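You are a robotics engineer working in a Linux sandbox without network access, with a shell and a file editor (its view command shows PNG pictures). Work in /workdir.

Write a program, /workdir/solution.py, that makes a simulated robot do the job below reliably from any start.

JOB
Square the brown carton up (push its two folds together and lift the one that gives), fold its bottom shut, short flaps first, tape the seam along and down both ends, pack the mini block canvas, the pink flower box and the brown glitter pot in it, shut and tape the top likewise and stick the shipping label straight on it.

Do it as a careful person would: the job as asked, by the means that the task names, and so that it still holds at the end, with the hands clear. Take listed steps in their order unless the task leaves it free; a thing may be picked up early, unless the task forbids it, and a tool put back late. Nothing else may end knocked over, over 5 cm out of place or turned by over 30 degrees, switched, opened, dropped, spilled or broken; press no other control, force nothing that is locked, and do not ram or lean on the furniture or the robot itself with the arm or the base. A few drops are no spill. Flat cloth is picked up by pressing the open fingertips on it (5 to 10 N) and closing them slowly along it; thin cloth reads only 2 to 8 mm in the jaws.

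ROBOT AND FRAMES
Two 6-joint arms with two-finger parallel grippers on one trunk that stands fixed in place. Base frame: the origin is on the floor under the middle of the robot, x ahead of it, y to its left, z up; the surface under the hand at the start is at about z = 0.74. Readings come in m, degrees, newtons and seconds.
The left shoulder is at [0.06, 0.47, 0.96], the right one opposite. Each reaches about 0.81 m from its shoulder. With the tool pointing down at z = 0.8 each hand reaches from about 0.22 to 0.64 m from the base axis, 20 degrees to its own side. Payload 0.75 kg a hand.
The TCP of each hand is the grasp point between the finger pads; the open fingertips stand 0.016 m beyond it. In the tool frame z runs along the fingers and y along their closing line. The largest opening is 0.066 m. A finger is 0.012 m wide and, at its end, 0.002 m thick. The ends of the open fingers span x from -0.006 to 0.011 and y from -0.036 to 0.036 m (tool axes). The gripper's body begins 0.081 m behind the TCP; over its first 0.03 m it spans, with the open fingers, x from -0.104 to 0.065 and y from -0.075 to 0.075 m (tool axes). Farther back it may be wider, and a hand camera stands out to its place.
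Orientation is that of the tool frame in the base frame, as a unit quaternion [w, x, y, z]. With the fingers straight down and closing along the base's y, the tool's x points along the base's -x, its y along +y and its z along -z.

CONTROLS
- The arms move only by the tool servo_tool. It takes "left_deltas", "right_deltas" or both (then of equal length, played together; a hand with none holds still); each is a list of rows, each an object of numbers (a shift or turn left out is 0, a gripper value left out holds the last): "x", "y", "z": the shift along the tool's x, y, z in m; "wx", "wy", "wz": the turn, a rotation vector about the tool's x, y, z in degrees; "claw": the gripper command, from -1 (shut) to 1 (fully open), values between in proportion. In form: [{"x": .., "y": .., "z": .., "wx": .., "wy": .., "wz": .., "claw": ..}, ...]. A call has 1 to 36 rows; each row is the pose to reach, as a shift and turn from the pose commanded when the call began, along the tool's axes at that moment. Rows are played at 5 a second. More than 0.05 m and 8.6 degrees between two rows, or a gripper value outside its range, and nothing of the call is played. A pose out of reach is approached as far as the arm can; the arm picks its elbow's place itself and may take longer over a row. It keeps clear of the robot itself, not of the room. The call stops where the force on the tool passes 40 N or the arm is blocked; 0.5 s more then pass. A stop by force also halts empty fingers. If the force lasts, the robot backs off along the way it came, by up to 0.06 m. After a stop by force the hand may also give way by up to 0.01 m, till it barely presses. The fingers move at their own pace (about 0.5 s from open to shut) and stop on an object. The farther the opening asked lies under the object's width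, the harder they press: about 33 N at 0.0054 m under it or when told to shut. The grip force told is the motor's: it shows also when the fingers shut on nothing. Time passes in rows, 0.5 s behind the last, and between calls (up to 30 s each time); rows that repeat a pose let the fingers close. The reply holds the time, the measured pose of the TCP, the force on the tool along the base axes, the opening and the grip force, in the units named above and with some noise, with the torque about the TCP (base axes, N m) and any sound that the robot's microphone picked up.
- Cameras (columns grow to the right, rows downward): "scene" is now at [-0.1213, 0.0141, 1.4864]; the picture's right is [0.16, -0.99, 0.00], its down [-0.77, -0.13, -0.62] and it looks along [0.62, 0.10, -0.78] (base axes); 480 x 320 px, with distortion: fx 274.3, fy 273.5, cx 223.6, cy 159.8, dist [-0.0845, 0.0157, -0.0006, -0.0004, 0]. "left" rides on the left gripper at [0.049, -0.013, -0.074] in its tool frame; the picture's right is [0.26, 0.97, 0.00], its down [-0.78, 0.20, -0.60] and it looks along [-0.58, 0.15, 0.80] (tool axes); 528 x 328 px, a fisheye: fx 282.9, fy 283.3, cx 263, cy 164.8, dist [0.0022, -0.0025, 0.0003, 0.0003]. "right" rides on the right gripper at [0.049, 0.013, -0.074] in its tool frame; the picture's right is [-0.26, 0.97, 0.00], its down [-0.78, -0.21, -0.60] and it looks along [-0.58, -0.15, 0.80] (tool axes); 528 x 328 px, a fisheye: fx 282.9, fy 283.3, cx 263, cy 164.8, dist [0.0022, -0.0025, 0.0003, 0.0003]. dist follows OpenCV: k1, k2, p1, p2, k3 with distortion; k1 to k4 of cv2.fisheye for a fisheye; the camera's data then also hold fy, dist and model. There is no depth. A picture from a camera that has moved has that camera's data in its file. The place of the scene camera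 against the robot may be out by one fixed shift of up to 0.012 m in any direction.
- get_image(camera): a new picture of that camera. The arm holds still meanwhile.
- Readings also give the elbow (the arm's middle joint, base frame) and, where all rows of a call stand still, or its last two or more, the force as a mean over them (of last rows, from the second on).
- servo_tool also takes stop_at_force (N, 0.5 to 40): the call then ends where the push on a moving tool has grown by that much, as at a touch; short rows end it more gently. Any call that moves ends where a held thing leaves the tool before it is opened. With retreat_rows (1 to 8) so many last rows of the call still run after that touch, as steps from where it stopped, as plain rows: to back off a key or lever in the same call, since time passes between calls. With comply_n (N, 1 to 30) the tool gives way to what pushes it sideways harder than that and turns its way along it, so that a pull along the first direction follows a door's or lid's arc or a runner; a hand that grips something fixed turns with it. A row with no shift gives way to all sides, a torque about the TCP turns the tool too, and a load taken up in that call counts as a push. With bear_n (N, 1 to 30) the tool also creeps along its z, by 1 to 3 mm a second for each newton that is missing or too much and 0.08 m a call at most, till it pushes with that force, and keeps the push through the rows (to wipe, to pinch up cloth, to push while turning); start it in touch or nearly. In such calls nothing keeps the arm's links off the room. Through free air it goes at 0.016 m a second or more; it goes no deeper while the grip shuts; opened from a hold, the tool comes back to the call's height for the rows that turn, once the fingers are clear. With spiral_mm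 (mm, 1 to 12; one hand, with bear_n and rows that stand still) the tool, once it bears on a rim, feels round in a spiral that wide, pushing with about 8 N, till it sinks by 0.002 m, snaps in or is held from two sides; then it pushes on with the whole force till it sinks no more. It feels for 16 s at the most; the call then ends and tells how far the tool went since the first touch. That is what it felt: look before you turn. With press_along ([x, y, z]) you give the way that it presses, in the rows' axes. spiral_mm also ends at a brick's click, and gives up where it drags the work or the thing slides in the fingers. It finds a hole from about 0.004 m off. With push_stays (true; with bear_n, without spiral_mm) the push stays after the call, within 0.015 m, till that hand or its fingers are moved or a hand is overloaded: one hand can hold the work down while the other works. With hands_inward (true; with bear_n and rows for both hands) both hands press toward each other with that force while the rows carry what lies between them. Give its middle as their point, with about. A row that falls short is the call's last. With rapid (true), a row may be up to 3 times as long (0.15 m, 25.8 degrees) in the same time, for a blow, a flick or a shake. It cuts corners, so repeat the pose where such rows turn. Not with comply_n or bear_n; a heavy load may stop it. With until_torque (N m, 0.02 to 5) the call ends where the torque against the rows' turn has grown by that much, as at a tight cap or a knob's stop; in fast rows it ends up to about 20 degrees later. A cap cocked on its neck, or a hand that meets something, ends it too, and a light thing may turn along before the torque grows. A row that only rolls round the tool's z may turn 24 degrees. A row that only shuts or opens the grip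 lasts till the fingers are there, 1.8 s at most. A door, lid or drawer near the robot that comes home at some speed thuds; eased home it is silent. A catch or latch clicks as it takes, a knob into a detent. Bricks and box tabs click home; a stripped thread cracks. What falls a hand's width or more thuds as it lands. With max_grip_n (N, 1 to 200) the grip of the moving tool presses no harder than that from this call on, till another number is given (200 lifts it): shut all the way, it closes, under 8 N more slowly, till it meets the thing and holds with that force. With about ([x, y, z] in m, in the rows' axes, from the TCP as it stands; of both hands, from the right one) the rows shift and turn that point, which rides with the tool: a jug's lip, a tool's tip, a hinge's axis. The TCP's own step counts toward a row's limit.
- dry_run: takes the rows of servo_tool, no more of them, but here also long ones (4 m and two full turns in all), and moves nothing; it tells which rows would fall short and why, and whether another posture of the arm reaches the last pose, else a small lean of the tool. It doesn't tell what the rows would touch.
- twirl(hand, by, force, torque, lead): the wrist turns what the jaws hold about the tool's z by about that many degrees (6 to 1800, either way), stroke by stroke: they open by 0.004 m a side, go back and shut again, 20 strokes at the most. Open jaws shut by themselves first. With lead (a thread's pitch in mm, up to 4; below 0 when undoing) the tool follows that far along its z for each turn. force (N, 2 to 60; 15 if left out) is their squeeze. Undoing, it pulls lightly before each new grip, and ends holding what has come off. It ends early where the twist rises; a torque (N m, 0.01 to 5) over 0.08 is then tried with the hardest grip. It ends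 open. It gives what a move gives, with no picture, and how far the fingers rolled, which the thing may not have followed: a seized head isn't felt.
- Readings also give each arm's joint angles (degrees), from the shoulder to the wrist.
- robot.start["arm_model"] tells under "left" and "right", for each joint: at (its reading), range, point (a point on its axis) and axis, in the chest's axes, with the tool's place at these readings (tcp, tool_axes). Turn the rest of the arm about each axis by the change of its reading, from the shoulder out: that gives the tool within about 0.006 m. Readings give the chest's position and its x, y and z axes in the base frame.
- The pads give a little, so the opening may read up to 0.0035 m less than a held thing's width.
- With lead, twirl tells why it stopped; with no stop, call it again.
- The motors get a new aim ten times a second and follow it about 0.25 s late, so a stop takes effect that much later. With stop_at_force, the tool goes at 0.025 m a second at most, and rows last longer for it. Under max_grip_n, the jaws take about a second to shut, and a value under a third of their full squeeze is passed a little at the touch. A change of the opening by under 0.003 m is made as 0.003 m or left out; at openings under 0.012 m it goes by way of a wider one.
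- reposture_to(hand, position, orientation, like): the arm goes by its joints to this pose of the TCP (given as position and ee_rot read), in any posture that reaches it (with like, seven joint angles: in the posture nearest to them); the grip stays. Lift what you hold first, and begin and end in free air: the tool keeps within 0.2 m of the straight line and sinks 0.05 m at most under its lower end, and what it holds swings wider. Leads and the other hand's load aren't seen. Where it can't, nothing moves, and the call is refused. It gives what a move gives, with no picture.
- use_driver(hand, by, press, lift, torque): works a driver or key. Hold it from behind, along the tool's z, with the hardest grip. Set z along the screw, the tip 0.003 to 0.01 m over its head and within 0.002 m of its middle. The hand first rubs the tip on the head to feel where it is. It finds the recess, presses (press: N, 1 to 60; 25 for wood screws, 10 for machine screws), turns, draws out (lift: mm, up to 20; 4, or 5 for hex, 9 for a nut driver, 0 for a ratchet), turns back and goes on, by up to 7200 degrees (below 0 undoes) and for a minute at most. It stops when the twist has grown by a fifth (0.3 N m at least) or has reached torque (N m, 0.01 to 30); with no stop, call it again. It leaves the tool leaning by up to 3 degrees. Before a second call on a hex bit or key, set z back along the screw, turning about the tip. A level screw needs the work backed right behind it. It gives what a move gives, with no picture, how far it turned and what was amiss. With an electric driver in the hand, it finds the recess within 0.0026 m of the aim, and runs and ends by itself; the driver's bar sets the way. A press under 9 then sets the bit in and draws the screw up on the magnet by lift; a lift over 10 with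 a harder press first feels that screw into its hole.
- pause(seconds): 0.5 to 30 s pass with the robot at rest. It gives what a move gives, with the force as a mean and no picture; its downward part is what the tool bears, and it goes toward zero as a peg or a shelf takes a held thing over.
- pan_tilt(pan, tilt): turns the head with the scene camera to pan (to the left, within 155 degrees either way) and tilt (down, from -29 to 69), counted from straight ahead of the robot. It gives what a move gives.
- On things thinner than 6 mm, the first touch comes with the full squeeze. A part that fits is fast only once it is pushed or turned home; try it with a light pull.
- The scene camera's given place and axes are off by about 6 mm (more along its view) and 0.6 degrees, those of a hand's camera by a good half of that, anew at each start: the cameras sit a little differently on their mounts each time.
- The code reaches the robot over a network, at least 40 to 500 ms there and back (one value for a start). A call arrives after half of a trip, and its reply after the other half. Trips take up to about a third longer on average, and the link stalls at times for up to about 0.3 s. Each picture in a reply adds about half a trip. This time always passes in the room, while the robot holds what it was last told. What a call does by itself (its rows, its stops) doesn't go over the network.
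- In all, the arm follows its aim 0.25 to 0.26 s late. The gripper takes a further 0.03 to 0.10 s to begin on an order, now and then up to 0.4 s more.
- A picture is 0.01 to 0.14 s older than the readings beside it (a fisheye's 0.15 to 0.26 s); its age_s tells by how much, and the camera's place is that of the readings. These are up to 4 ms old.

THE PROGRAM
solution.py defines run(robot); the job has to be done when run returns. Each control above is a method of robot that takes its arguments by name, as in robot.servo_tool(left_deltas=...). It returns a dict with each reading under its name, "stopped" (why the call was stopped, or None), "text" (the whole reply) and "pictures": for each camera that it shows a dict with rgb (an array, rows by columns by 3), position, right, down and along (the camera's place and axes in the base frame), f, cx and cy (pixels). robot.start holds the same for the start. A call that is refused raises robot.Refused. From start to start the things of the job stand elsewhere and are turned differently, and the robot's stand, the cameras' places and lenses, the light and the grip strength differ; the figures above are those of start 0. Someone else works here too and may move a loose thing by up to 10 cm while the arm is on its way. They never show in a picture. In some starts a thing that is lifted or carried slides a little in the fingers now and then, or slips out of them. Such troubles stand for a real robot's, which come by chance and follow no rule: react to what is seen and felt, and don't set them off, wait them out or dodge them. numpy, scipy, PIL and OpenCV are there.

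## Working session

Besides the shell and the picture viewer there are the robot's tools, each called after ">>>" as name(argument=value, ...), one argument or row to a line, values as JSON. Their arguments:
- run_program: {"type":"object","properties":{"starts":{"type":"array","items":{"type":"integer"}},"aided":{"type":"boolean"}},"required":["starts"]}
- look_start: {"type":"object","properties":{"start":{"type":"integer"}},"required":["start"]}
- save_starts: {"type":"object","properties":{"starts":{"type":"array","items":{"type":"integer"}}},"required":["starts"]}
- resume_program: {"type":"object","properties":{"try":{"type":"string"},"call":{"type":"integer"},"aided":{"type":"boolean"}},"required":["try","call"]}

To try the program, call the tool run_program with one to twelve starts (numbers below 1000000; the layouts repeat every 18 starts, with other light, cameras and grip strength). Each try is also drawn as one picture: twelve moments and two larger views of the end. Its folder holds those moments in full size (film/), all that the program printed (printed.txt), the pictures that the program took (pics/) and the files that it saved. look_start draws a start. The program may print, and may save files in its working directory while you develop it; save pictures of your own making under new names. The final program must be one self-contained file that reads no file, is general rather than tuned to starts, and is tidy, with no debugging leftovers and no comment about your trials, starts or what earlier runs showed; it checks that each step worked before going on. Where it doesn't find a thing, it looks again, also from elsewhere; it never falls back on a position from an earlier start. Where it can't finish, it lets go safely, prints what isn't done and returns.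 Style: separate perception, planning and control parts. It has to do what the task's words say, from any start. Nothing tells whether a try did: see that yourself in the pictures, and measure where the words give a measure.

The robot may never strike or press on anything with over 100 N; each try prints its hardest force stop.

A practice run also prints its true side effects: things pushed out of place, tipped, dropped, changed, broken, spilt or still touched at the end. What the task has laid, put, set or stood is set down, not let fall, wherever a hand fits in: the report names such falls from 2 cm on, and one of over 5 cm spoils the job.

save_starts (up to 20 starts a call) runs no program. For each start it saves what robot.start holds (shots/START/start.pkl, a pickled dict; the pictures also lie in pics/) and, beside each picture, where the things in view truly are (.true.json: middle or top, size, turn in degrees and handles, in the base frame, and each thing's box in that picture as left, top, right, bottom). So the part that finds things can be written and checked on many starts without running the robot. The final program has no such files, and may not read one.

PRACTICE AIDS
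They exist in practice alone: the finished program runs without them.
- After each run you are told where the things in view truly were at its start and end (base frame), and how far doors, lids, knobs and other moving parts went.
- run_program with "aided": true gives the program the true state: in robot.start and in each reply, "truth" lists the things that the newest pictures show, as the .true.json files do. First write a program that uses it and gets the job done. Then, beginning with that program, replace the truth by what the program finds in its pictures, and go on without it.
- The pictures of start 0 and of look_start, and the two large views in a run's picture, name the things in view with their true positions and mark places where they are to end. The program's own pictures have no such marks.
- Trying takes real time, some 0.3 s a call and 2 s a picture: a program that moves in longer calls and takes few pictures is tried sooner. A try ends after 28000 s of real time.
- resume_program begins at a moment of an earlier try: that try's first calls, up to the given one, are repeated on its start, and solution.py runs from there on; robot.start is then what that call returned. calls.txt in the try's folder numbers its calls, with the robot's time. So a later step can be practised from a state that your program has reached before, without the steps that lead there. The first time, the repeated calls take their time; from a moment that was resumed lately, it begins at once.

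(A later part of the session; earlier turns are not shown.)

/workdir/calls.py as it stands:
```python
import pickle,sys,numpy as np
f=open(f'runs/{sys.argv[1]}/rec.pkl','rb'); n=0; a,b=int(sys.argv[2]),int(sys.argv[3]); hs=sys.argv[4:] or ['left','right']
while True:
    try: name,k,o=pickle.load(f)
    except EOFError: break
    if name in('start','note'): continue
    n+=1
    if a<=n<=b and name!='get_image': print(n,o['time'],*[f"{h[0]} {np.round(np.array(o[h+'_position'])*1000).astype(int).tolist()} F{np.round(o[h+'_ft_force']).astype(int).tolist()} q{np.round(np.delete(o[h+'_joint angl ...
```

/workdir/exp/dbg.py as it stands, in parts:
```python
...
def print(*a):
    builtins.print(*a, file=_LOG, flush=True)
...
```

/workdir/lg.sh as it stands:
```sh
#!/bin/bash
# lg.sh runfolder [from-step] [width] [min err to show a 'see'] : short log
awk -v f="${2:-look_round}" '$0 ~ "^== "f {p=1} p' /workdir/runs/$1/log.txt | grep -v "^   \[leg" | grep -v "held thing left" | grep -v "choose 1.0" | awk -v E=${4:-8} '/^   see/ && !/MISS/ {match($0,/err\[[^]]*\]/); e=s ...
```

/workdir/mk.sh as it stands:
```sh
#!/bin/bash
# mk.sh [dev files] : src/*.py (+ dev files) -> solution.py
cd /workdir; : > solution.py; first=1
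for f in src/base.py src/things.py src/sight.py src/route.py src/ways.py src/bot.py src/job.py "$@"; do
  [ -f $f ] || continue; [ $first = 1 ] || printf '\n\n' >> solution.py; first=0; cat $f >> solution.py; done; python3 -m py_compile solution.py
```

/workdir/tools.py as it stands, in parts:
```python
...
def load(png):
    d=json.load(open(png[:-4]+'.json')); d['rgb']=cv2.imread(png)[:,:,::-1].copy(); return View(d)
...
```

```bash
cd /workdir && ./lg.sh 099_start1 fold_short_flaps 170 0; ls runs/099_start1/pics | tail -12
```

```text
== fold_short_flaps t=251 n=147
 see n=148 carton [0.387 -0.181] 105 s0.86 err[4 -0 -1] -0 tilt0 bw=91 lw=89 rw=89
 see n=149 carton [0.387 -0.181] 105 s0.86 err[4 -0 -1] -0 tilt0 bw=91 lw=89 rw=89
 hug 1.0 [0.385 -0.195] 115 [6, 10, 0] 1s
 see n=150 carton [0.387 -0.181] 105 s0.86 err[4 -0 -1] -0 tilt0 bw=91 lw=89 rw=89
 see n=154 carton [0.387 -0.182] 105 s0.83 err[4 -1 -1] -0 tilt0 bw=91 lw=89 rw=89
 recognised n=166 bottom [0.384 -0.2 ] 118 a90 err[4 -3 -1] 2 tilt0 bw=93 rw=87
 see n=167 carton [0.384 -0.2 ] 118 s0.85 err[4 -3 -1] 2 tilt0 bw=93 rw=87
 see n=171 carton [0.384 -0.198] 118 s0.82 err[4 -1 -1] 1 tilt0 bw=93 lw=87 rw=87
 see n=177 carton [0.388 -0.215] 121 s0.82 err[5 -3 -1] 0 tilt0 bw=92 lw=88 rBf=66 rw=88
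 see n=178 carton [0.388 -0.215] 121 s0.82 err[5 -3 -1] 1 tilt0 bw=92 lw=88 rBf=66 rw=88
 see n=180 carton [0.388 -0.215] 121 s0.82 err[5 -3 -1] 1 tilt0 bw=92 lw=88 rBf=66 rw=88
 see n=199 carton [0.378 -0.232] 129 s0.82 err[8 -5 -1] 3 tilt0 bw=98 lBf=28 lw=82 rBf=162 rw=82
 see n=201 carton [0.369 -0.232] 135 s0.68 err[0 -5 -1] 8 tilt0 bw=98 lBf=28 lw=82 rBf=162 rw=82
== fold_long_flaps t=364 n=206
 see n=207 carton [0.369 -0.223] 134 s0.67 err[4 -2 -1] 1 tilt0 bw=92 lBf=28 lw=88 rBf=102 rw=88
 see n=208 carton [0.369 -0.223] 134 s0.67 err[4 -2 -1] 1 tilt0 bw=92 lBf=28 lw=88 rBf=102 rw=88
 hug -0.23 [0.385 -0.195] 115 [6, 16, 0] 2s
 see n=209 carton [0.369 -0.223] 134 s0.67 err[4 -2 -1] 1 tilt0 bw=92 lBf=28 lw=88 rBf=102 rw=88
 see n=213 carton [0.371 -0.222] 133 s0.78 err[6 -1 -1] 0 tilt0 bw=92 lBf=28 lw=88 rBf=102 rw=88
 recognised n=225 bottom [0.385 -0.199] 117 a90 err[5 -3 -1] 1 tilt0 bw=92 lBf=28 rBf=102 rw=88
 see n=226 carton [0.385 -0.199] 116 s0.86 err[5 -2 -1] 1 tilt0 bw=92 lBf=28 rBf=102 rw=88
 see n=229 carton [0.384 -0.198] 116 s0.71 err[5 -2 -1] 0 tilt0 bw=92 lBf=28 lw=88 rBf=102 rw=88
 !! call 234 STOP row 7 (left hand): the arm was blocked
TROUBLE n=234 t=421 stop
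 recovered n=237
 see n=238 carton [0.437 -0.159] 121 s0.86 err[4 -3 -1] 1 tilt0 lBf=28 lw=88 rBf=102 rw=88
 see n=239 carton [0.438 -0.159] 121 s0.87 err[4 -3 -1] 0 tilt0 lBf=28 lw=88 rBf=102 rw=88
 see n=242 carton [0.437 -0.16 ] 120 s0.70 err[3 -4 -1] 0 tilt0 bw=92 lBf=28 lw=88 rBf=102 rw=88
 !! call 247 STOP row 7 (left hand): the arm was blocked
TROUBLE n=247 t=451 stop
 recovered n=250
GAVE UP stop
256_scene.json
256_scene.png
257_scene.json
257_scene.png
260_scene.json
260_scene.png
269_scene.json
269_scene.png
270_scene.json
270_scene.png
273_scene.json
273_scene.png
```

View /workdir/runs/099_start1/film.png

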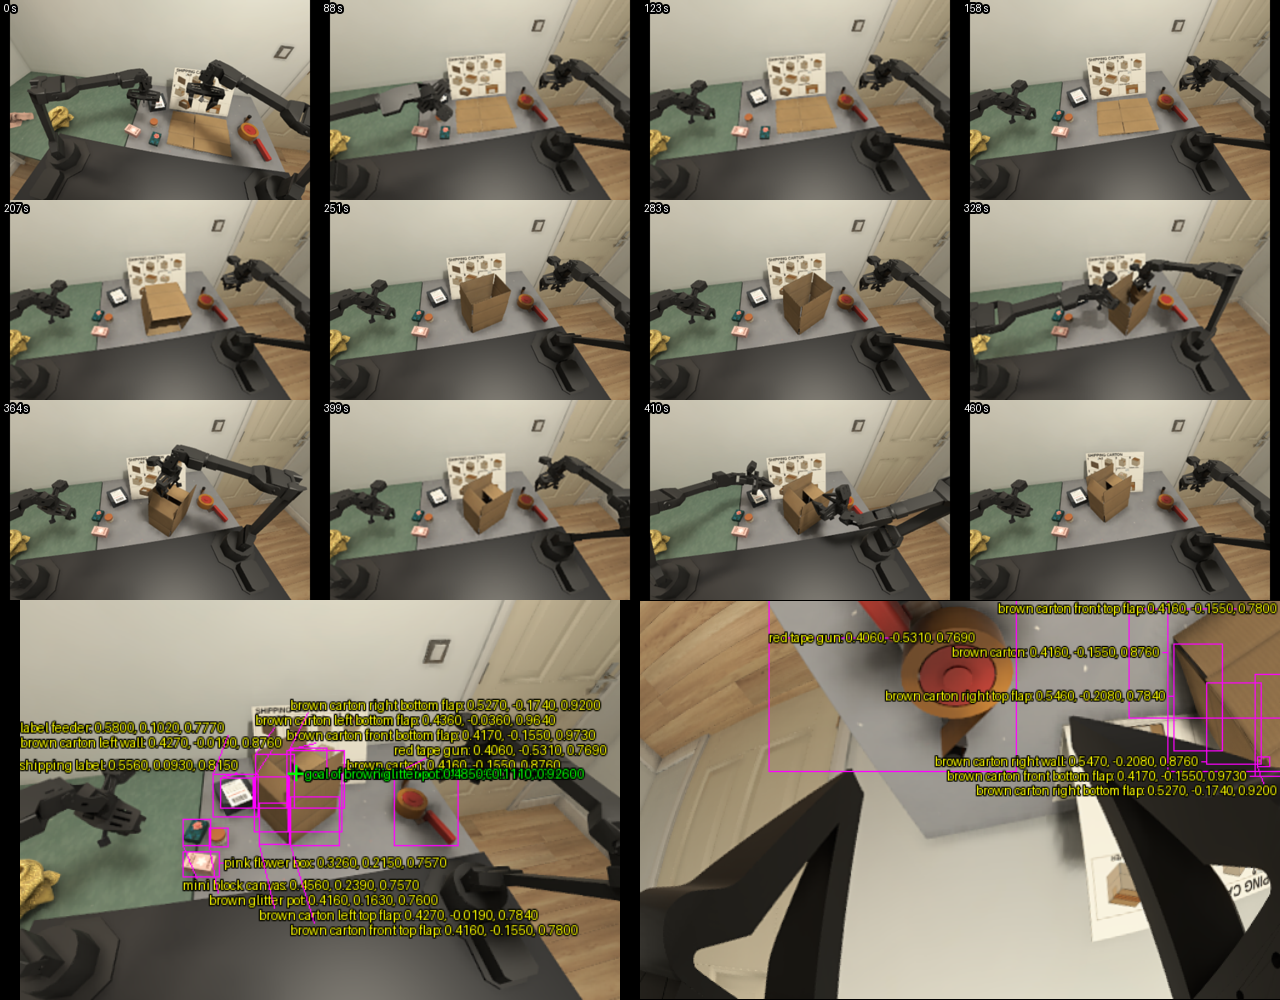

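```bash
cd /workdir && ./lg.sh 099_start0 fold_short_flaps 170 0 | head -20; cat t_flap.py; sed -n 1,40p t_plan.py
```

```text
== fold_short_flaps t=228 n=120
 see n=121 carton [0.387 -0.181] 106 s0.82 err[-1 4 -1] -0 tilt0 bw=92 rw=88
 see n=122 carton [0.387 -0.181] 106 s0.82 err[-1 4 -1] -0 tilt0 bw=92 rw=88
 hug 1.0 [0.385 -0.195] 115 [6, 10, 0] 1s
 see n=123 carton [0.387 -0.181] 106 s0.82 err[-1 4 -1] -0 tilt0 bw=92 rw=88
 see n=126 carton [0.387 -0.182] 106 s0.79 err[-1 4 -1] 0 tilt0 bw=92 lw=88 rw=88
 recognised n=138 bottom [0.383 -0.202] 119 a90 err[0 -0 -1] 2 tilt0 bw=94 rw=86
 see n=139 carton [0.383 -0.202] 119 s0.82 err[0 -0 -1] 2 tilt0 bw=94 rw=86
 see n=143 carton [0.383 -0.201] 119 s0.78 err[1 1 -1] 1 tilt0 bw=94 lw=86 rw=86
 !! call 146 STOP row 23 (right hand): the force on the tool passed its limit at 40 N
TROUBLE n=146 t=277 stop
 recovered n=150
 see n=151 carton [0.38 -0.159] 131 s0.69 err[-8 12 -1] 5 tilt1 lw=76 rBf=19 rw=76
 see n=152 carton [0.379 -0.159] 131 s0.69 err[-9 13 -1] 5 tilt1 lw=76 rBf=19 rw=76
 hug 0.81 [0.385 -0.195] 115 [6, 16, 0] 1s
 see n=153 carton [0.379 -0.159] 131 s0.69 err[-9 13 -1] 5 tilt1 lw=76 rBf=19 rw=76
 see n=157 carton [0.379 -0.159] 131 s0.66 err[-10 17 -1] 5 tilt1 bw=104 lw=76 rBf=19 rw=76
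 recognised n=169 bottom [0.384 -0.2 ] 118 a90 err[0 1 -1] 2 tilt0 bw=93 rBf=19 rw=87
 see n=170 carton [0.384 -0.2 ] 118 s0.77 err[0 1 -1] 2 tilt0 bw=93 rBf=19 rw=87
 see n=174 carton [0.384 -0.199] 117 s0.74 err[1 1 -1] 1 tilt0 bw=93 lw=87 rBf=19 rw=87
import os; os.system('./mk.sh')
from t_plan import *
import solution as S
W,pl=world(0)
for n in ITEMS: del pl.things[n]
shut={(1,'short'):(0,0),(1,'long'):(0,0),(-1,'short'):(95,95),(-1,'long'):(90,90)}
for up,fl in (('bottom',None),('top',shut)):
  for x,y,yaw in ((.385,-.195,112),(.385,-.18,105),(.4,-.21,115),(.37,-.17,100)):
    c=Carton.resting(vec(x,y,0),yaw,up,90,fl)
    print(up,x,y,yaw,end='')
    for nm,plan in (('sR',folding_short(c,'right')),('sL',folding_short(c,'left')),('L',folding_long(c))):
        print('  ',nm,*[round(pl.track(h,P).margin) for h,P in joined(plan).items()],end=' |')
    print()
print(why(pl,overbending(Carton.opened(SQUARING_GOAL,90,40)),(CARTON,)))
from t_see import *
def world(s):
    T=truths(s); 
    for r in glob.glob(f'runs/07[12]_start{s}'): T={**pics(r)[1],**T}
    T.setdefault('red tape gun',dict(centre=[T['brown carton']['centre'][0]+.04,T['brown carton']['centre'][1]-.41,.769],yaw=10))
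    T.setdefault('carton leaflet',dict(centre=[.72,-.18,0],yaw=-90))
    W={n:truething(T,n) for n in NAMES}
    for n in Item.SIZES: W[n]=W[n]._replace(p=at_height(W[n].p,TABLE))
    pl=Planner({h:Arm(h) for h in HANDS})
    for n,t in W.items(): pl.things[n]=t.blocks()
    return W,pl
from tt import truths
def why(pl,plan,ignore):
    o=''
    for h,P in joined(plan).items():
        t=pl.track(h,P); c={n:pl.clearance(h,t.joints[::2],.02,[m for m in pl.things if m!=n]) for n in pl.things if n not in ignore}; n=min(c,key=c.get)
        o+=f' {h[0]} m{t.margin:3.0f} c{c[n]*1000:3.0f} {n[-6:]:6s}'
    return o
if __name__=='__main__':
  for s in range(18):
    W,pl=world(s); f=W['brown carton']; t0=time.time(); ig=('table','brown carton')
    v,a=pl.best([(abs(sp)*2,f,sp,vec(.40,-.06,0),90) for sp in(0,-.02,.02,-.035,.035)],squaring,ig)
    print(s,f.p[:2].round(2),round(f.yaw),round(v,1),a[1],why(pl,squaring(*a),ig),round(time.time()-t0,1))
```

```bash
cd /workdir && cat src/route.py; grep -n "^def \|^class " src/base.py; sed -n '/^def tool/,/^def [a-z_]*(/p' src/base.py
```

```text
# ======================================================================================
# Planning: reach, clearance and routes
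# ======================================================================================

PALM = np.vstack([Block.spanning(low, high).points(0.026) for low, high in (
    ((-0.023, -0.075, -0.10), (0.023, 0.075, -0.075)),  # rail
    ((0.038, -0.025, -0.095), (0.063, 0.025, -0.072)),  # camera
    ((-0.12, -0.026, -0.14), (-0.065, 0.026, -0.095)),  # bracket
    ((-0.04, -0.026, -0.2), (0.02, 0.026, -0.125)))])  # body
FINGER = np.array([(0.0065, 0.001, 0.015), (-0.003, 0.001, 0.015), (0.002, 0.008, 0.0), (0.002, 0.014, -0.018),
                   (0.014, 0.004, -0.018), (-0.015, 0.004, -0.018), (0, 0.023, -0.04), (0.03, 0.01, -0.055),
                   (-0.031, 0.01, -0.058), (0, 0.038, -0.057)])
HOME = {"left": Pose(vec(0.30, 0.30, 1.0), tool(-25, 20)), "right": Pose(vec(0.32, -0.50, 1.02), tool(0, 20))}

# The joint angles along a way, how far they stay inside their ranges (degrees) and how far the arm stays off things (m).
Track = namedtuple("Track", "joints margin clearance")

# A plan is a list of legs: for each hand that moves its poses, which the hands pass in step; and how fast.
Leg = namedtuple("Leg", "ways pace")


def leg(left=None, right=None, **pace):
    return Leg({hand: way if isinstance(way, list) else [way] for hand, way in zip(HANDS, (left, right)) if way}, pace)


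def both(way_of, **pace):
    return leg(way_of("left"), way_of("right"), **pace)


def joined(plan):
    ways = {hand: [pose for part in plan for pose in part.ways.get(hand, [])] for hand in HANDS}
    return {hand: poses for hand, poses in ways.items() if poses}


def looking(hand, eye, target, roll=0.0):
    """The pose in which the hand's camera is at eye and has the target just beyond the fingertips."""
    d = unit(target - eye)
    sight = unit(vec(-0.42, 0.14 * SIDE[hand], 0.9))
    R = tool(bearing(d), math.degrees(math.acos(-d[2])), roll) @ rot(np.cross(sight, Z), math.degrees(math.acos(sight[2])))
    return tip_at(eye, R, (0.049, -0.013 * SIDE[hand], -0.074), OPEN)


def joint_line(start, end, count=41):
    """A line between two postures on which the forearm rolls only while the wrist is bent."""
    t = np.linspace(0, 1, count)
    line = start + (end - start) * t[:, None]
    if np.abs(line[:, 4]).max() < 20 and abs(end[3] - start[3]) > 10:
        line[:, 4] += np.copysign(25, line[count // 2, 4]) * np.sin(np.pi * t)
    rolled = np.cumsum(np.clip(np.abs(line[:, 4]) - 6, 0.01, 20) * (t > 0))
    lag = (rolled / rolled[-1] - t) * (end[3] - start[3])
    line[:, 3] += lag
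    line[:, 5] = np.clip(line[:, 5] - lag, -172, 172)
    line[[0, -1]] = start, end
    return line


class Planner:
    """Knows what stands where, and judges ways for the hands by their reach and their clearance."""

    def __init__(self, arms):
        self.arms = arms
        self.load = {hand: np.zeros((0, 3)) for hand in HANDS}
        self.things = {"table": [Block.spanning((0, -2, 0), (2, 2, TABLE))],
                       "platform": [Block.spanning((-1, -2, 0), (0.2, 2, 0.83))]}

    def blocks(self, ignore=()):
        return [block for name, blocks in self.things.items() if name not in ignore for block in blocks]

    def room(self, points, ignore=()):
        return min(block.distance(points).min() for block in self.blocks(ignore))

    def body(self, hand, q, gap):
        """Points of the hand, its load and the forearm, and how thick they are there."""
        p, R, joints, _ = self.arms[hand].chain(q)
        finger = FINGER + Y * gap / 2
        points = p + np.vstack([PALM, finger, finger * (1, -1, 1), self.load[hand]]) @ R.T
        forearm = np.linspace(joints[3], joints[2], 8)
        return np.vstack([points, forearm]), np.r_[np.zeros(len(points)), np.full(8, 0.035)]

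    def clearance(self, hand, line, gaps, ignore=(), other=None):
        """How near the arm comes to things, and to the other arm if its body is given, along a line of postures."""
        bodies = [self.body(hand, q, gap) for q, gap in zip(line, np.broadcast_to(gaps, len(line)))]
        points, thick = np.vstack([b[0] for b in bodies]), np.concatenate([b[1] for b in bodies])
        least = min((block.distance(points) - thick).min() for block in self.blocks(ignore))
        if other is not None:
            least = min(least, (cdist(points, other[0]) - thick[:, None] - other[1]).min() - 0.012)
        return least

    def track(self, hand, poses, now=None, ignore=None):
        """The better posture for passing through the poses; things are minded, but for the ignored, if any are named."""
        arm, tracks = self.arms[hand], []
        gap, places, gaps = OPEN, [], []
        for a, b in zip(poses[:1] + poses, poses):
            gap, n = gap if b.gap is None else b.gap, pieces(a, b, 0.02, 5)
            places += [between(a, b, (k + 1) / n) for k in range(n)]
            gaps += [gap] * n
        first = arm.ik(*places[0])
        for q in (first, arm.flipped(first)):
            line, margin = [], 1e3
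            for place in places:
                last, q = q, arm.ik(*place, q)
                margin = min(margin, arm.margin(q), 45 - np.abs(q - last).max())
                line.append(q)
            tracks.append(Track(line, margin, 1.0))
        best = max(tracks, key=lambda t: min(t.margin, 12) - 0.03 * abs(t.joints[0][3])
                   - (0 if now is None else 0.01 * np.abs(t.joints[0] - now).max()))
        if ignore is None or best.margin < 0:
            return best
        return best._replace(clearance=self.clearance(hand, best.joints, gaps, ignore))

    def worth(self, plan, ignore=(), floor=-np.inf):
        """1 for a plan with room to spare; below 0 for one that is out of reach or runs into something."""
        value = 1.0
        for hand, poses in joined(plan).items():
            track = self.track(hand, poses, ignore=ignore)
            value = min(value, (track.margin - 2) / 10, (track.margin - 2) / 3, track.clearance / 0.012)
            if value <= floor:
                break
        return value

    def best(self, options, make, ignore=()):
        """Of the options (cost, arguments for make), the one whose plan is worth most: its worth and its arguments."""
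        chosen, top = None, -np.inf
        for cost, *arguments in sorted(options, key=lambda option: option[0]):
            if 1 - cost <= top + 0.05:
                break
            value = self.worth(make(*arguments), ignore, top + cost)
            if value - cost > top:
                chosen, top = (value, arguments), value - cost
        return chosen

    def route(self, hand, start, end, gap, other):
        """Postures to pass on the way between two others, so as to keep off things and off the other arm."""
        arm = self.arms[hand]

        def beside(q):
            p, R = arm.fk(q)
            near = [arm.ik(p + by, R, q) for by in (Z * 0.07, Z * 0.04 - R[:, 2] * 0.08, Z * 0.15, Z * 0.12 - R[:, 2] * 0.12)]
            return [[]] + [[v] for v in near if arm.margin(v) > 3 and np.abs(v - q).max() < 70]

        def leg(a, b):
            key = a.tobytes() + b.tobytes()
            if key not in known:
                known[key] = self.clearance(hand, joint_line(a, b, 21), gap, other=other)
            return known[key]

        known, chosen, top = {}, None, -np.inf
        home = arm.ik(*HOME[hand][:2])
        high = arm.ik(HOME[hand].p + Z * 0.12, HOME[hand].R)
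        wanted = min(0.025, self.clearance(hand, [start, end], gap, other=other) - 0.002)
        for middle, first, last in itertools.product(([], [home], [high]), beside(start), beside(end)):
            stops = [start] + first + middle + last + [end]
            least = np.inf
            for a, b in zip(stops, stops[1:]):
                least = min(least, leg(a, b))
                if least <= top:
                    break
            if least > top:
                chosen, top = stops[1:], least
            if top >= wanted:
                break
        return chosen
31:class Trouble(Exception):
35:def vec(*values):
39:def unit(v):
44:def sin(deg):
48:def cos(deg):
52:def wrap(deg, period=360.0):
56:def heading(deg):
60:def bearing(v):
64:def at_height(p, z):
68:def apart(p, q):
73:def from_rotvec(w):
77:def rotvec(R):
81:def rot(axis, deg):
85:def angle_between(A, B):
89:def tool(yaw, lean=0.0, roll=0.0):
94:def tip_at(p, R, tip, gap=None, push=ZERO):
99:def shifted(pose, by):
103:def pieces(a, b, step, turn):
108:def between(a, b, t):
112:class Block(namedtuple("Block", "centre axes half")):
133:class Arm:
204:class View:
def tool(yaw, lean=0.0, roll=0.0):
    """Fingers leaning from straight down towards the heading yaw, rolled about themselves."""
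    return rot(Z, yaw) @ rot(Y, -lean) @ np.diag([-1.0, 1.0, -1.0]) @ rot(Z, roll)


def tip_at(p, R, tip, gap=None, push=ZERO):
```

```bash
cd /workdir && python3 calls.py 099_start0 142 147; python3 calls.py 099_start0 173 179;  python3 calls.py 099_start1 171 176; ./lg.sh 099_start0 fold_short_flaps 170 0 | sed -n 21,28p; ls runs/099_start0/film
```

```text
142 269.6 l [327 -42 969] F[-3 8 3] q[66 23 113 16 -38 -7] g65 r [465 -348 998] F[-1 1 4] q[-6 36 80 65 113 -130] g66 
144 270.6 l [329 -42 972] F[-1 1 2] q[66 23 113 15 -39 -6] g65 r [465 -347 997] F[15 -2 -3] q[-6 36 80 65 113 -130] g66 
145 272.2 l [346 -73 970] F[-5 11 2] q[65 28 104 15 -35 -7] g65 r [450 -320 998] F[15 -3 -4] q[-3 33 86 66 109 -131] g66 
146 277.3 l [340 -77 970] F[-1 1 1] q[66 28 104 15 -34 -7] g65 r [440 -288 963] F[-2 -2 2] q[7 17 96 43 79 -121] g66 stopped in row 23 (rig
147 279.3 l [322 -54 1028] F[0 -1 -7] q[66 17 108 17 -27 -9] g65 r [438 -284 964] F[-6 -1 0] q[7 17 96 44 79 -121] g66 
173 332.7 l [328 -39 971] F[-3 7 4] q[65 22 113 13 -38 -4] g65 r [466 -345 1000] F[3 -2 4] q[-6 36 80 66 112 -129] g66 
175 333.7 l [334 -36 972] F[-3 4 0] q[64 22 113 11 -38 -4] g65 r [463 -346 998] F[14 -2 -3] q[-6 35 82 66 112 -130] g66 
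176 335.3 l [351 -70 971] F[-5 9 3] q[64 28 104 10 -34 -3] g65 r [449 -318 998] F[14 0 -3] q[-3 32 88 66 108 -131] g66 
177 341.5 l [352 -69 970] F[-5 6 3] q[63 28 104 10 -34 -3] g65 r [430 -273 948] F[5 3 33] q[12 16 98 36 74 -115] g66 
178 344.3 l [352 -70 970] F[-3 7 2] q[63 28 104 10 -34 -3] g65 r [421 -267 986] F[0 1 -6] q[10 16 94 44 85 -120] g66 
179 345.7 l [335 -34 970] F[5 -10 -6] q[64 22 114 10 -39 -2] g65 r [453 -327 1056] F[-12 0 -3] q[2 18 78 43 101 -116] g66 
172 294.0 l [309 -55 962] F[3 -8 -2] q[66 24 112 4 -37 -5] g66 r [454 -340 996] F[9 -2 -2] q[-5 36 81 64 114 -130] g66 
173 295.6 l [325 -83 961] F[-6 10 1] q[65 28 104 5 -33 -5] g66 r [438 -312 995] F[15 -1 -4] q[-2 33 87 64 110 -131] g66 
174 301.9 l [326 -84 961] F[-3 5 0] q[65 28 104 5 -32 -6] g66 r [421 -279 917] F[10 2 1] q[13 20 97 32 75 -121] g66 
175 304.6 l [326 -84 961] F[-2 5 1] q[65 28 104 5 -32 -6] g66 r [412 -264 983] F[3 2 -6] q[11 17 93 42 87 -120] g66 
176 306.1 l [308 -49 964] F[6 -10 -5] q[66 23 114 5 -38 -5] g66 r [445 -323 1052] F[-10 0 -3] q[3 19 76 40 104 -117] g66 
 see n=180 carton [0.394 -0.193] 117 s0.79 err[-1 4 -1] -0 tilt0 bw=90 lw=90 rBf=50 rw=90
 see n=181 carton [0.394 -0.193] 117 s0.79 err[-1 4 -1] -0 tilt0 bw=90 lw=90 rBf=50 rw=90
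 see n=183 carton [0.394 -0.193] 117 s0.78 err[-1 4 -1] -0 tilt0 bw=90 lw=90 rBf=50 rw=90
 see n=199 carton [0.388 -0.212] 126 s0.78 err[7 -6 -1] 4 tilt0 bw=99 lBf=25 lw=81 rBf=165 rw=81
 see n=201 carton [0.386 -0.211] 127 s0.65 err[7 -4 -1] 5 tilt0 bw=99 lBf=25 lw=81 rBf=165 rw=81
== fold_long_flaps t=404 n=206
 see n=207 carton [0.381 -0.213] 125 s0.68 err[2 -1 -1] 3 tilt0 bw=96 lBf=24 lw=84 rBf=157 rw=84
 see n=208 carton [0.381 -0.213] 125 s0.67 err[2 -1 -1] 3 tilt0 bw=96 lBf=24 lw=84 rBf=157 rw=84
00_0s.png
01_62s.png
02_102s.png
03_154s.png
04_228s.png
05_260s.png
06_323s.png
07_370s.png
08_414s.png
09_436s.png
10_471s.png
11_501s.png
```

```bash
cd /workdir && sed -n 1,215p src/sight.py
```

```text
# ======================================================================================
# Perception
# ======================================================================================

def ramp(values, low, high):
    return np.clip((values - low) / (high - low), 0, 1)


def sample(image, uv, outside=None):
    border = dict(borderMode=cv2.BORDER_REPLICATE) if outside is None else dict(borderValue=outside)
    return cv2.remap(image, uv[..., 0].astype(np.float32), uv[..., 1].astype(np.float32), cv2.INTER_LINEAR, **border)


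def level_grid(centre, half, cell):
    """Points of a level square; rows run along x and columns along y."""
    steps = np.arange(-round(half / cell), round(half / cell) + 1) * cell
    return centre + steps[:, None, None] * X + steps[None, :, None] * Y


def table_colour(views):
    """The colour that a camera gives to the grey table."""
    ground = level_grid(vec(0.48, -0.17, TABLE), 0.36, 0.005)[36:-36]
    logs = np.log(np.vstack([sample(v.rgb, v.project(ground), 0).reshape(-1, 3) for v in views]) + 1.0)
    logs = logs[(logs.min(1) > math.log(60)) & (logs.max(1) < math.log(235))]
    warmth = logs[:, 0] - logs[:, 2]
    counts, edges = np.histogram(warmth, 40, (-0.8, 1.2))
    counts = np.convolve(counts, [1, 2, 1], "same")
    peaks = [k for k in range(1, 39) if counts[k] >= max(counts[k - 1], counts[k + 1], 0.3 * counts.max())]
    return np.exp(np.median(logs[np.abs(warmth - edges[peaks[0]] - 0.025) < 0.1], axis=0))


class Shot:
    """A picture freed of its colour cast, and how far each pixel looks like one thing or another."""

    GREY = 140.0

    def __init__(self, view, table):
        self.view = view
        self.rgb = cv2.GaussianBlur(view.rgb.astype(np.float32), (0, 0), 0.6) * (self.GREY / table).astype(np.float32)
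        logs = np.log(self.rgb + 6)
        self.light = logs.mean(2) - math.log(self.GREY + 6)
        self.warmth = logs[..., 0] - logs[..., 2]
        self.redness = logs[..., 0] - logs[..., 1]
        black = (self.rgb.max(2) < 78) & (np.abs(self.warmth) < 0.38) & (np.abs(self.redness) < 0.22)
        size = 9 if view.fisheye else 3
        black = cv2.morphologyEx(black.astype(np.uint8), cv2.MORPH_OPEN, np.ones((size, size), np.uint8))
        self.known = 1 - cv2.dilate(black, np.ones((3, 3), np.uint8)).astype(np.float32)

    def like(self, colour):
        """How far each pixel has a colour, from 0 to 1."""
        light, warmth, redness = self.light, self.warmth, self.redness
        if colour == "card":
            return ramp(warmth, 0.25, 0.45) * ramp(redness, 0.6, 0.45)
        if colour == "teal":
            return np.maximum(ramp(warmth, -0.08, -0.22) * ramp(redness, -0.05, -0.2), 0.5 * ramp(redness - 0.6 * warmth, 0.02, 0.08))
        if colour == "pink":
            pink = ramp(redness - 0.4 * warmth, 0.01, 0.05) * ramp(warmth, 0.55, 0.4) * ramp(warmth, -0.05, 0.03)
            return np.maximum(pink, ramp(light, 0.2, 0.35) * (1.0 if self.view.fisheye else 0.5))
        if colour == "orange":
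            return ramp(redness - 0.35 * warmth, 0.04, 0.1) * ramp(warmth, 0.45, 0.65) * ramp(redness, 0.7, 0.55)
        if colour == "red":
            return ramp(redness - 0.5 * warmth, 0.1, 0.3) * ramp(redness, 0.3, 0.5)
        if colour == "board":
            return cv2.morphologyEx(ramp(light, 0.15, 0.3), cv2.MORPH_CLOSE, np.ones((21, 21), np.uint8))
        return ramp(light, -0.5, 0.3) if self.view.fisheye else ramp(light, 0.1, 0.35)

    def unmasked(self):
        """The same shot with its black parts, mostly the robot's own, taken as seen."""
        shot = copy.copy(self)
        shot.known = np.ones_like(self.known)
        return shot


def hulls(view, solids):
    """For each convex solid the indices, among all their vertices, of its outline as the camera sees it."""
    c = (np.vstack(solids) - view.p) @ view.R
    flat = (c[:, :2] / np.maximum(c[:, 2:], 0.01)).astype(np.float32)
    starts = np.cumsum([0] + [len(solid) for solid in solids])
    return [a + cv2.convexHull(flat[a:b], returnPoints=False)[:, 0] for a, b in zip(starts, starts[1:])], flat


def outline(view, solids):
    """Samples of the joint outline of convex solids, as weights of their vertices; and the same a little farther on."""
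    rings, flat = hulls(view, solids)
    first, second = np.concatenate(rings), np.concatenate([np.roll(ring, -1) for ring in rings])
    uv = view.project(np.vstack(solids))
    counts = np.clip(np.round(np.linalg.norm(uv[second] - uv[first], axis=1) / (8 if view.fisheye else 3)), 0, 60).astype(int)
    counts[(counts == 0) & (np.arange(len(counts)) % 2 == 0)] = 1
    edge = np.repeat(np.arange(len(counts)), counts)
    t = np.concatenate([(np.arange(n) + 0.5) / n for n in counts if n])
    mix = np.eye(len(flat))[first[edge]] * (1 - t[:, None]) + np.eye(len(flat))[second[edge]] * t[:, None]
    step = (np.eye(len(flat))[second[edge]] - np.eye(len(flat))[first[edge]]) * 0.01
    c = (mix @ np.vstack(solids) - view.p) @ view.R
    beyond = c[:, :2] / np.maximum(c[:, 2:], 0.01) + unit(flat[second] - flat[first])[edge][:, ::-1] * (1, -1) * 3 / view.f[0]
    free = c[:, 2] > 0.03
    for ring in rings:
        side, to = flat[np.roll(ring, -1)] - flat[ring], beyond[:, None] - flat[ring]
        free &= (side[:, 0] * to[..., 1] - side[:, 1] * to[..., 0]).min(1) < 0
    return mix[free], (mix + step)[free]


def profiles(view, points, ahead, reach):
    """Pixels of points on an edge, the edge's outward normals, and offsets along these with their pixels."""
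    uv = view.project(points)
    normal = unit(view.project(ahead) - uv)[:, ::-1] * (1, -1)
    offsets = np.arange(-reach - 3, reach + 3.01, 0.5)
    return uv, normal, offsets, uv[:, None] + normal[:, None] * offsets[:, None]


def peak_of(scores, offsets):
    """Where each row of scores is highest, between its samples."""
    k = np.clip(scores.argmax(1), 1, scores.shape[1] - 2)
    a, b, c = (scores[np.arange(len(k)), k + d] for d in (-1, 0, 1))
    return offsets[k] + np.clip((c - a) / (4 * np.maximum(2 * b - a - c, 1e-6)), -0.5, 0.5)


def along_edge(image, grid, normal):
    tangent = normal[:, None, ::-1] * (-1, 1)
    return sum(sample(image, grid + tangent * k) for k in (-1.5, 0, 1.5)) / 3


def watch_outline(shot, likeness, model, place=None):
    """An observer of the outline of the solids model(x), as seen from the view place(x)."""
    place = place or (lambda x: shot.view)

    def observe(x, reach):
        view, solids = place(x), model(x)
        mix, ahead = outline(view, solids)
        if not len(mix):
            return lambda x: np.zeros(0)
        uv, normal, offsets, grid = profiles(view, mix @ np.vstack(solids), ahead @ np.vstack(solids), reach)
        box = np.ones((1, 6), np.float32) / 6
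        like = cv2.filter2D(along_edge(likeness, grid, normal), -1, box, anchor=(0, 0))
        clear = cv2.erode(sample(shot.known, grid, 0), np.ones((1, 11), np.uint8))[:, 6:-6] > 0.5
        score = (like[:, :-12] - like[:, 7:-5]) * clear * (1 - 0.4 * (offsets[6:-6] / reach) ** 2)
        rough = offsets[6:-6][score.argmax(1)]
        colours = along_edge(shot.rgb, grid, normal)
        change = np.linalg.norm(colours[:, 2:] - colours[:, :-2], axis=2)
        found = peak_of(change * ramp(np.abs(offsets[1:-1] - rough[:, None]), 3.0, 1.5), offsets[1:-1])
        ok = score.max(1) > 0.3
        target, normal, mix = (uv + normal * found[:, None])[ok], normal[ok], mix[ok]
        return lambda x: ((place(x).project(mix @ np.vstack(model(x))) - target) * normal).sum(1)
    return observe


def watch_creases(shot, model, place):
    """An observer of the thin dark lines model(x) on card."""
    t = np.linspace(0.05, 0.95, 18)[:, None, None]

    def points(x, more=0.0):
        lines = model(x)
        return (lines[:, 0] + (lines[:, 1] - lines[:, 0]) * (t + more)).reshape(-1, 3)

    def observe(x, reach):
        uv, normal, offsets, grid = profiles(place(x), points(x), points(x, 0.01), reach + 1)
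        light, card = along_edge(shot.light, grid, normal), sample(shot.like("card") * shot.known, grid, 0)
        even = (np.minimum(card[:, 16:], card[:, :-16]) > 0.8) & (np.abs(light[:, 16:] - light[:, :-16]) < 0.12)
        score = ((light[:, 16:] + light[:, :-16]) / 2 - light[:, 8:-8]) * even
        ok = (score.max(1) > 0.03) & (reach < 20)
        target = uv + normal * peak_of(score, offsets[8:-8])[:, None]
        return lambda x: ((place(x).project(points(x)) - target) * normal).sum(1)[ok]
    return observe


def adjust(observers, spread, reaches):
    """The parameters, about zero with this spread, that suit the observers best; and the errors left, in pixels."""
    spread = np.asarray(spread, float)
    x = np.zeros(len(spread))
    for reach in reaches:
        measures = [observe(x, reach) for observe in observers]

        def errors(x):
            return np.concatenate([measure(x) for measure in measures])

        r = errors(x)
        J = np.column_stack([(errors(x + dx) - r) / 1e-3 for dx in np.diag(spread) * 1e-3])
        step, scale = np.zeros(len(x)), max(0.6, reach / 5)
        for _ in range(8):
            w = 1 / (scale ** 2 + (r + J @ step) ** 2) / 8
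            step = -np.linalg.solve(J.T @ (J * w[:, None]) + np.eye(len(x)), J.T @ (w * r) + x / spread)
        x = x + step * spread
    return x, np.abs(errors(x))


def search(shot, thing, span, turns, ring=0.016):
    """The thing, shifted by up to span and turned by one of turns, where it fits best; and how well, at most 1."""
    view, best = shot.view, (thing, -1.0)
    centre = np.vstack(thing.solids()).mean(0)
    cell = 0.004 if span > 0.05 or thing.colour == "card" else 0.002

    def cast(solid):
        return view.p + (solid - view.p) * ((centre[2] - view.p[2]) / np.minimum(solid[:, 2:] - view.p[2], -0.02))

    shadows = [[cast(solid) - centre for solid in thing.nudged((0, 0, turn)).solids()] for turn in turns]
    n = math.ceil((min(0.6, max(np.abs(solid).max() for solids in shadows for solid in solids)) + ring) / cell)
    m = round(span / cell)
    signed = sample((2 * shot.like(thing.colour) - 1) * shot.known, view.project(level_grid(centre, (n + m) * cell, cell)), 0)
    kernel = cv2.getStructuringElement(cv2.MORPH_ELLIPSE, (2 * round(ring / cell) + 1,) * 2)
    for turn, solids in zip(turns, shadows):
        mask = np.zeros((2 * n + 1, 2 * n + 1), np.uint8)
        for solid in solids:
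            cv2.fillConvexPoly(mask, cv2.convexHull(np.round((solid[:, 1::-1] / cell + n) * 16).astype(np.int32)), 1, shift=4)
        around = cv2.dilate(mask, kernel) - mask
        template = (0.6 * mask / mask.sum() - 0.4 * around / max(1, around.sum())).astype(np.float32)
        _, score, _, (j, i) = cv2.minMaxLoc(cv2.matchTemplate(signed.astype(np.float32), template, cv2.TM_CCORR))
        if score > best[1]:
            best = thing.nudged(((i - m) * cell, (j - m) * cell, turn)), score
    return best


def locate(shot, thing, span, turn):
    """The thing as a shot shows it, within span and turn of where it was thought to be; and how well it fits."""
    if isinstance(thing, Label):
        shot = shot.unmasked()
    if isinstance(thing, Item) and thing.round:
```

```bash
cd /workdir && sed -n 215,301p src/sight.py; sed -n 1,30p t_see.py
```

```text
    if isinstance(thing, Item) and thing.round:
        turn = 0
    if span > 0.04:
        thing, _ = search(shot, thing, span, np.linspace(-turn, turn, 2 * math.ceil(turn / 8) + 1))
        span, turn = 0.02, min(turn, 8)
    thing, score = search(shot, thing, span, np.linspace(-turn, turn, 2 * math.ceil(turn / 3) + 1))
    observer = watch_outline(shot, shot.like(thing.colour), lambda x: thing.nudged(x).solids())
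    spread = (0.01, 0.01, 4, 8) if isinstance(thing, Carton) and thing.up == "back" else (0.01, 0.01, 4)
    x, _ = adjust([observer], spread, (8, 5, 3) if shot.view.fisheye else (4, 3, 2))
    return thing.nudged(x), score


def silhouette(view, solids):
    mask = np.zeros(view.rgb.shape[:2], np.int16)
    for solid in solids:
        cv2.fillConvexPoly(mask, cv2.convexHull(np.round(view.project(solid) * 16).astype(np.int32)), 1, shift=4)
    return mask


def favours(shot, thing, rival):
    """How far a shot shows a thing rather than its rival, from -1 to 1, judged by where the two differ."""
    weights = (silhouette(shot.view, thing.solids()) - silhouette(shot.view, rival.solids())) * shot.known
    return (weights * (2 * shot.like(thing.colour) - 1)).sum() / (np.abs(weights).sum() + 20)


def gun_slip(shot, hand, slip):
    """How the gun has slipped in a hand with this pose: arguments for Gun.held, which were slip before."""
    def gun(slip, shift=ZERO):
        return Gun.held(*slip).placed(hand.p + shift, hand.R)

    for rival in itertools.product(np.arange(0, 0.045, 0.008), (0, 10, 20, 30), [slip[2]]):
        if favours(shot, gun(rival), gun(slip)) > 0.35:
            slip = vec(*rival)
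    observer = watch_outline(shot, shot.like("red"), lambda x: gun(slip + x[:3], x[3:]).solids())
    return slip + adjust([observer], (0.01, 1.5, 3, 0.002, 0.002, 0.002), (6, 4, 3, 2))[0][:3]


def taped(shot, points, across):
    """For each of the points on the carton, whether it is more orange than the card on both sides of it."""
    def warmth(offsets):
        return np.median(sample(shot.warmth, shot.view.project(points[:, None] + np.outer(offsets, across))), axis=1)

    side = np.linspace(0.042, 0.06, 5)
    return warmth(np.linspace(-0.012, 0.012, 7)) - (warmth(side) + warmth(-side)) / 2


def area_inside(shot, carton, colour):
    """How much of a level just above the open carton's floor shows a colour, in square metres."""
    cell = 0.002
    grid = np.array([[carton.at(s, n, 0.035 - LID) for n in np.arange(-0.075, 0.075, cell)] for s in np.arange(-0.1, 0.1, cell)])
    return sample(shot.like(colour) * shot.known, shot.view.project(grid), 0).sum() * cell ** 2


def watch_fingers(shots, place):
    """An observer of the open fingertips, which are the one thing that is dark in all of a hand's shots."""
    finger = np.array([(x, y, 0.016) for x in (0.0084, -0.0013) for y in (0.033, 0.035)]
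                      + [(x, y, -0.012) for x, wide in ((0.0144, 0.0455), (-0.0112, 0.0475)) for y in (0.0356, wide)])
    view = copy.copy(shots[0].view)
    view.rgb = np.sort([shot.view.rgb for shot in shots], axis=0)[-2]
    shot = Shot(view, np.full(3, Shot.GREY)).unmasked()
    return watch_outline(shot, ramp(shot.light, -0.4, -0.8), lambda x: [finger, finger * (1, -1, 1)], place)


def calibrate(flat, scene, shots):
    """Finds how the arms' joints and the cameras are off, from pictures of the flat carton.

    Returns the arms as they truly are, the error of the scene camera, and the share of the edges that fit.
    """
    def watch(shot, place):
        return [watch_outline(shot, shot.like("card"), lambda x: flat.nudged(x).solids(), place),
                watch_creases(shot, lambda x: flat.nudged(x).creases(), place)]

    def arm(hand, x):
        return Arm(hand, x[9:24] if hand == "left" else x[24:])

    def placing(method, hand):
        return lambda x: method(arm(hand, x))

    observers = watch(scene, lambda x: scene.view.moved(x[3:9]))
    spread = [0.02, 0.02, 2] + [0.008] * 3 + [0.012] * 3
    for hand in HANDS:
        observers += [watch_fingers(shots[hand], placing(shots[hand][0].view.in_hand, hand))] * 3
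        for shot in shots[hand]:
            observers += watch(shot, placing(shot.view.on_arm, hand))
        spread += [1.5] * 3 + [4] * 3 + [0.003] * 6 + [0.006] * 3
    x, errors = adjust(observers, spread, (45, 36, 28, 20, 14, 9, 6, 4, 3, 3, 2))
    return {hand: arm(hand, x) for hand in HANDS}, x[3:9], np.mean(errors < 1)
from t_cal import *
def truething(T,n):
    t=T[n]; c=np.array(t['centre'])
    if n in Item.SIZES: return Item(at_height(c,c[2]-Item.SIZES[n][2]/2),t['yaw']+90,n)
    if 'gun' in n: return Gun.lying(c,t['yaw'])
    if 'label' in n: return Label(c,t['yaw']+90)
    if 'leaflet' in n: return Leaflet(at_height(c-heading(t['yaw']+90)*.0965,TABLE),t['yaw']+90)
    return trueflat(T)
NAMES=list(Item.SIZES)+['red tape gun','shipping label','carton leaflet','brown carton']
def maskof(view,solids):
    m=np.zeros(view.rgb.shape[:2],np.uint8)
    if ((np.vstack(solids)-view.p)@view.R[:,2]).min()<.02: return m
    for s in solids: cv2.fillConvexPoly(m,cv2.convexHull(view.project(s).round().astype(np.int32)),1)
    return cv2.erode(m,np.ones((5,5) if view.fisheye else (3,3),np.uint8))
if __name__=='__main__':
  F={}; ims=[]
  for run in sorted(glob.glob('runs/07[12]_start*')):
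    S,T=shotsof(run)
    for tag,k,s,_ in S:
        for n in NAMES:
            if n not in T or not(tag in('first',n) or (tag.startswith('gun') and 'gun' in n) or (tag=='label' and 'label' in n)): continue
            m=maskof(s.view,truething(T,n).solids())*s.known>0
            if m.sum()>20: F.setdefault((n,k=='scene'),[]).append(np.percentile(np.dstack([s.light,s.warmth,s.redness])[m],[15,50,85],axis=0))
    if '072' in run:
        for tag,k,s,_ in S:
            if tag in('first','gun high','brown glitter pot','label'):
                im=None
                for n in NAMES[:-1]: im=draw(s,s.view,truething(T,n).solids()+([truething(T,n).at(Gun.ROLL)] if 'gun' in n and 0 else []),im)
                ims.append(im)
  for k,v in F.items():
```

```bash
cd /workdir && cat > /tmp/ff.py <<'E'
import pickle,sys,glob
for r in sorted(glob.glob('runs/0[789][0-9]_start*/rec.pkl')):
    f=open(r,'rb'); n=0; out=[]; last=1
    try:
      while True:
        name,k,o=pickle.load(f)
        if name in('start','note'): continue
        n+=1
        if name=='servo_tool':
            g=o['right_finger_gap']
            if g<.018 and .018<last<.03 and o['right_position'][2]>.8: out.append((n,g,o['right_finger_force']))
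            last=g
    except Exception: pass
    if out: print(r[5:15],out)
E
python3 /tmp/ff.py
```

```text
080_start0 [(142, 0.0175, 3.1), (152, 0.0122, 3.7)]
080_start2 [(143, 0.0144, 2.0), (154, 0.014, 1.4)]
081_start0 [(141, 0.0095, 4.5)]
081_start2 [(135, 0.0122, 3.9)]
084_start0 [(141, 0.0144, 1.8), (151, 0.0125, 4.0)]
092_start1 [(172, 0.0097, 3.6), (181, 0.0105, 3.6)]
099_start0 [(188, 0.0106, 4.3), (205, 0.0122, 2.8)]
099_start1 [(185, 0.0129, 3.6)]
```

```bash
cd /workdir && cat > grab.py <<'E'
"""grab.py scale cols x0 y0 x1 y1 RUN:n[,n..] ... -> v/a.png from the pictures in rec.pkl"""
import pickle,sys,numpy as np,cv2
def calls(run):
    f=open(f'runs/{run}/rec.pkl','rb'); n=0
    while True:
        try: name,k,o=pickle.load(f)
        except Exception: return
        if name in('start','note'): continue
        n+=1; yield n,name,k,o
if __name__=='__main__':
    sc,cols=float(sys.argv[1]),int(sys.argv[2]); x0,y0,x1,y1=map(int,sys.argv[3:7]); ims=[]
    for a in sys.argv[7:]:
        run,ns=a.split(':'); want=[range(int(v.split('-')[0]),int(v.split('-')[-1])+1) for v in ns.split(',')]
        for n,name,k,o in calls(run):
            if name=='get_image' and any(n in w for w in want):
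                im=np.array(o['pictures'][k['camera']]['rgb'])
                im=cv2.resize(im[y0:y1,x0:x1] if k['camera']=='scene' else im,(int((x1-x0)*sc),int((y1-y0)*sc)),interpolation=cv2.INTER_CUBIC)
                ims.append(cv2.putText(im.copy(),f'{run[:3]}/{run[9:]} {n}',(2,12),0,.4,(255,255,0),1))
    ims+=[ims[0]*0]*(-len(ims)%cols)
    cv2.imwrite('v/a.png',np.vstack([np.hstack(ims[i:i+cols]) for i in range(0,len(ims),cols)])[...,::-1])
E
./lg.sh 092_start1 fold_long_flaps 170 0 | head -3; ./lg.sh 080_start2 fold_long_flaps 170 0 | head -3; python3 grab.py 3 3 160 70 300 210 092_start1:183 080_start2:156 099_start1:207
```

```text
== fold_long_flaps t=317 n=183
 see n=184 carton [0.385 -0.181] 105 s0.80 err[5 -1 -1] -0 tilt0 bw=92 lBf=98 lw=88 rBf=98 rw=88
 see n=187 carton [0.384 -0.183] 105 s0.64 err[5 -3 -1] 1 tilt0 bw=92 lBf=98 lw=88 rBf=98 rw=88
== fold_long_flaps t=274 n=157
 see n=158 carton [0.385 -0.191] 108 s0.81 err[2 -4 -1] 1 tilt0 bw=92 lBf=101 lw=88 rBf=100 rw=88
 see n=161 carton [0.385 -0.191] 107 s0.70 err[2 -4 -1] 0 tilt0 bw=92 lBf=101 lw=88 rBf=100 rw=88
```

View /workdir/v/a.png

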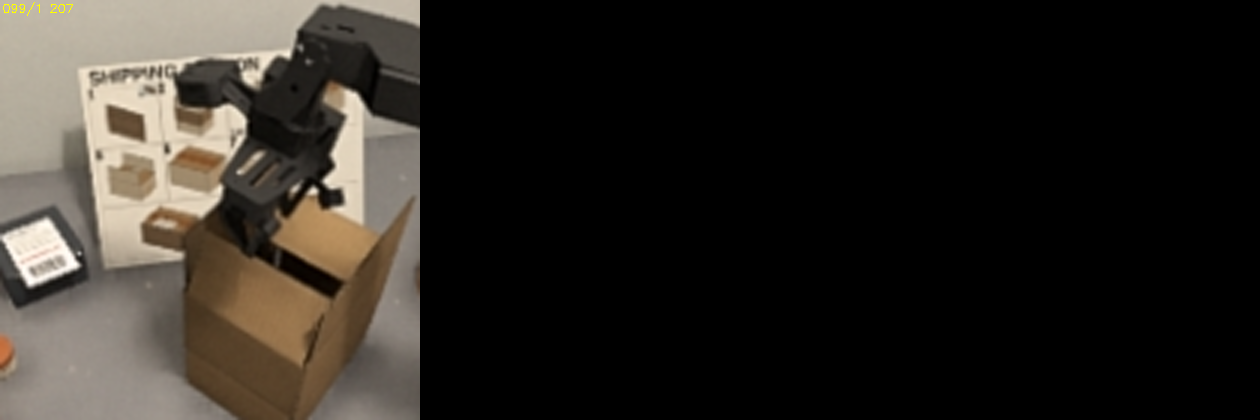

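```bash
cd /workdir && python3 grab.py 2.5 3 160 70 300 210 092_start1:184 080_start2:158 099_start1:226
```

```text
(no output)
```

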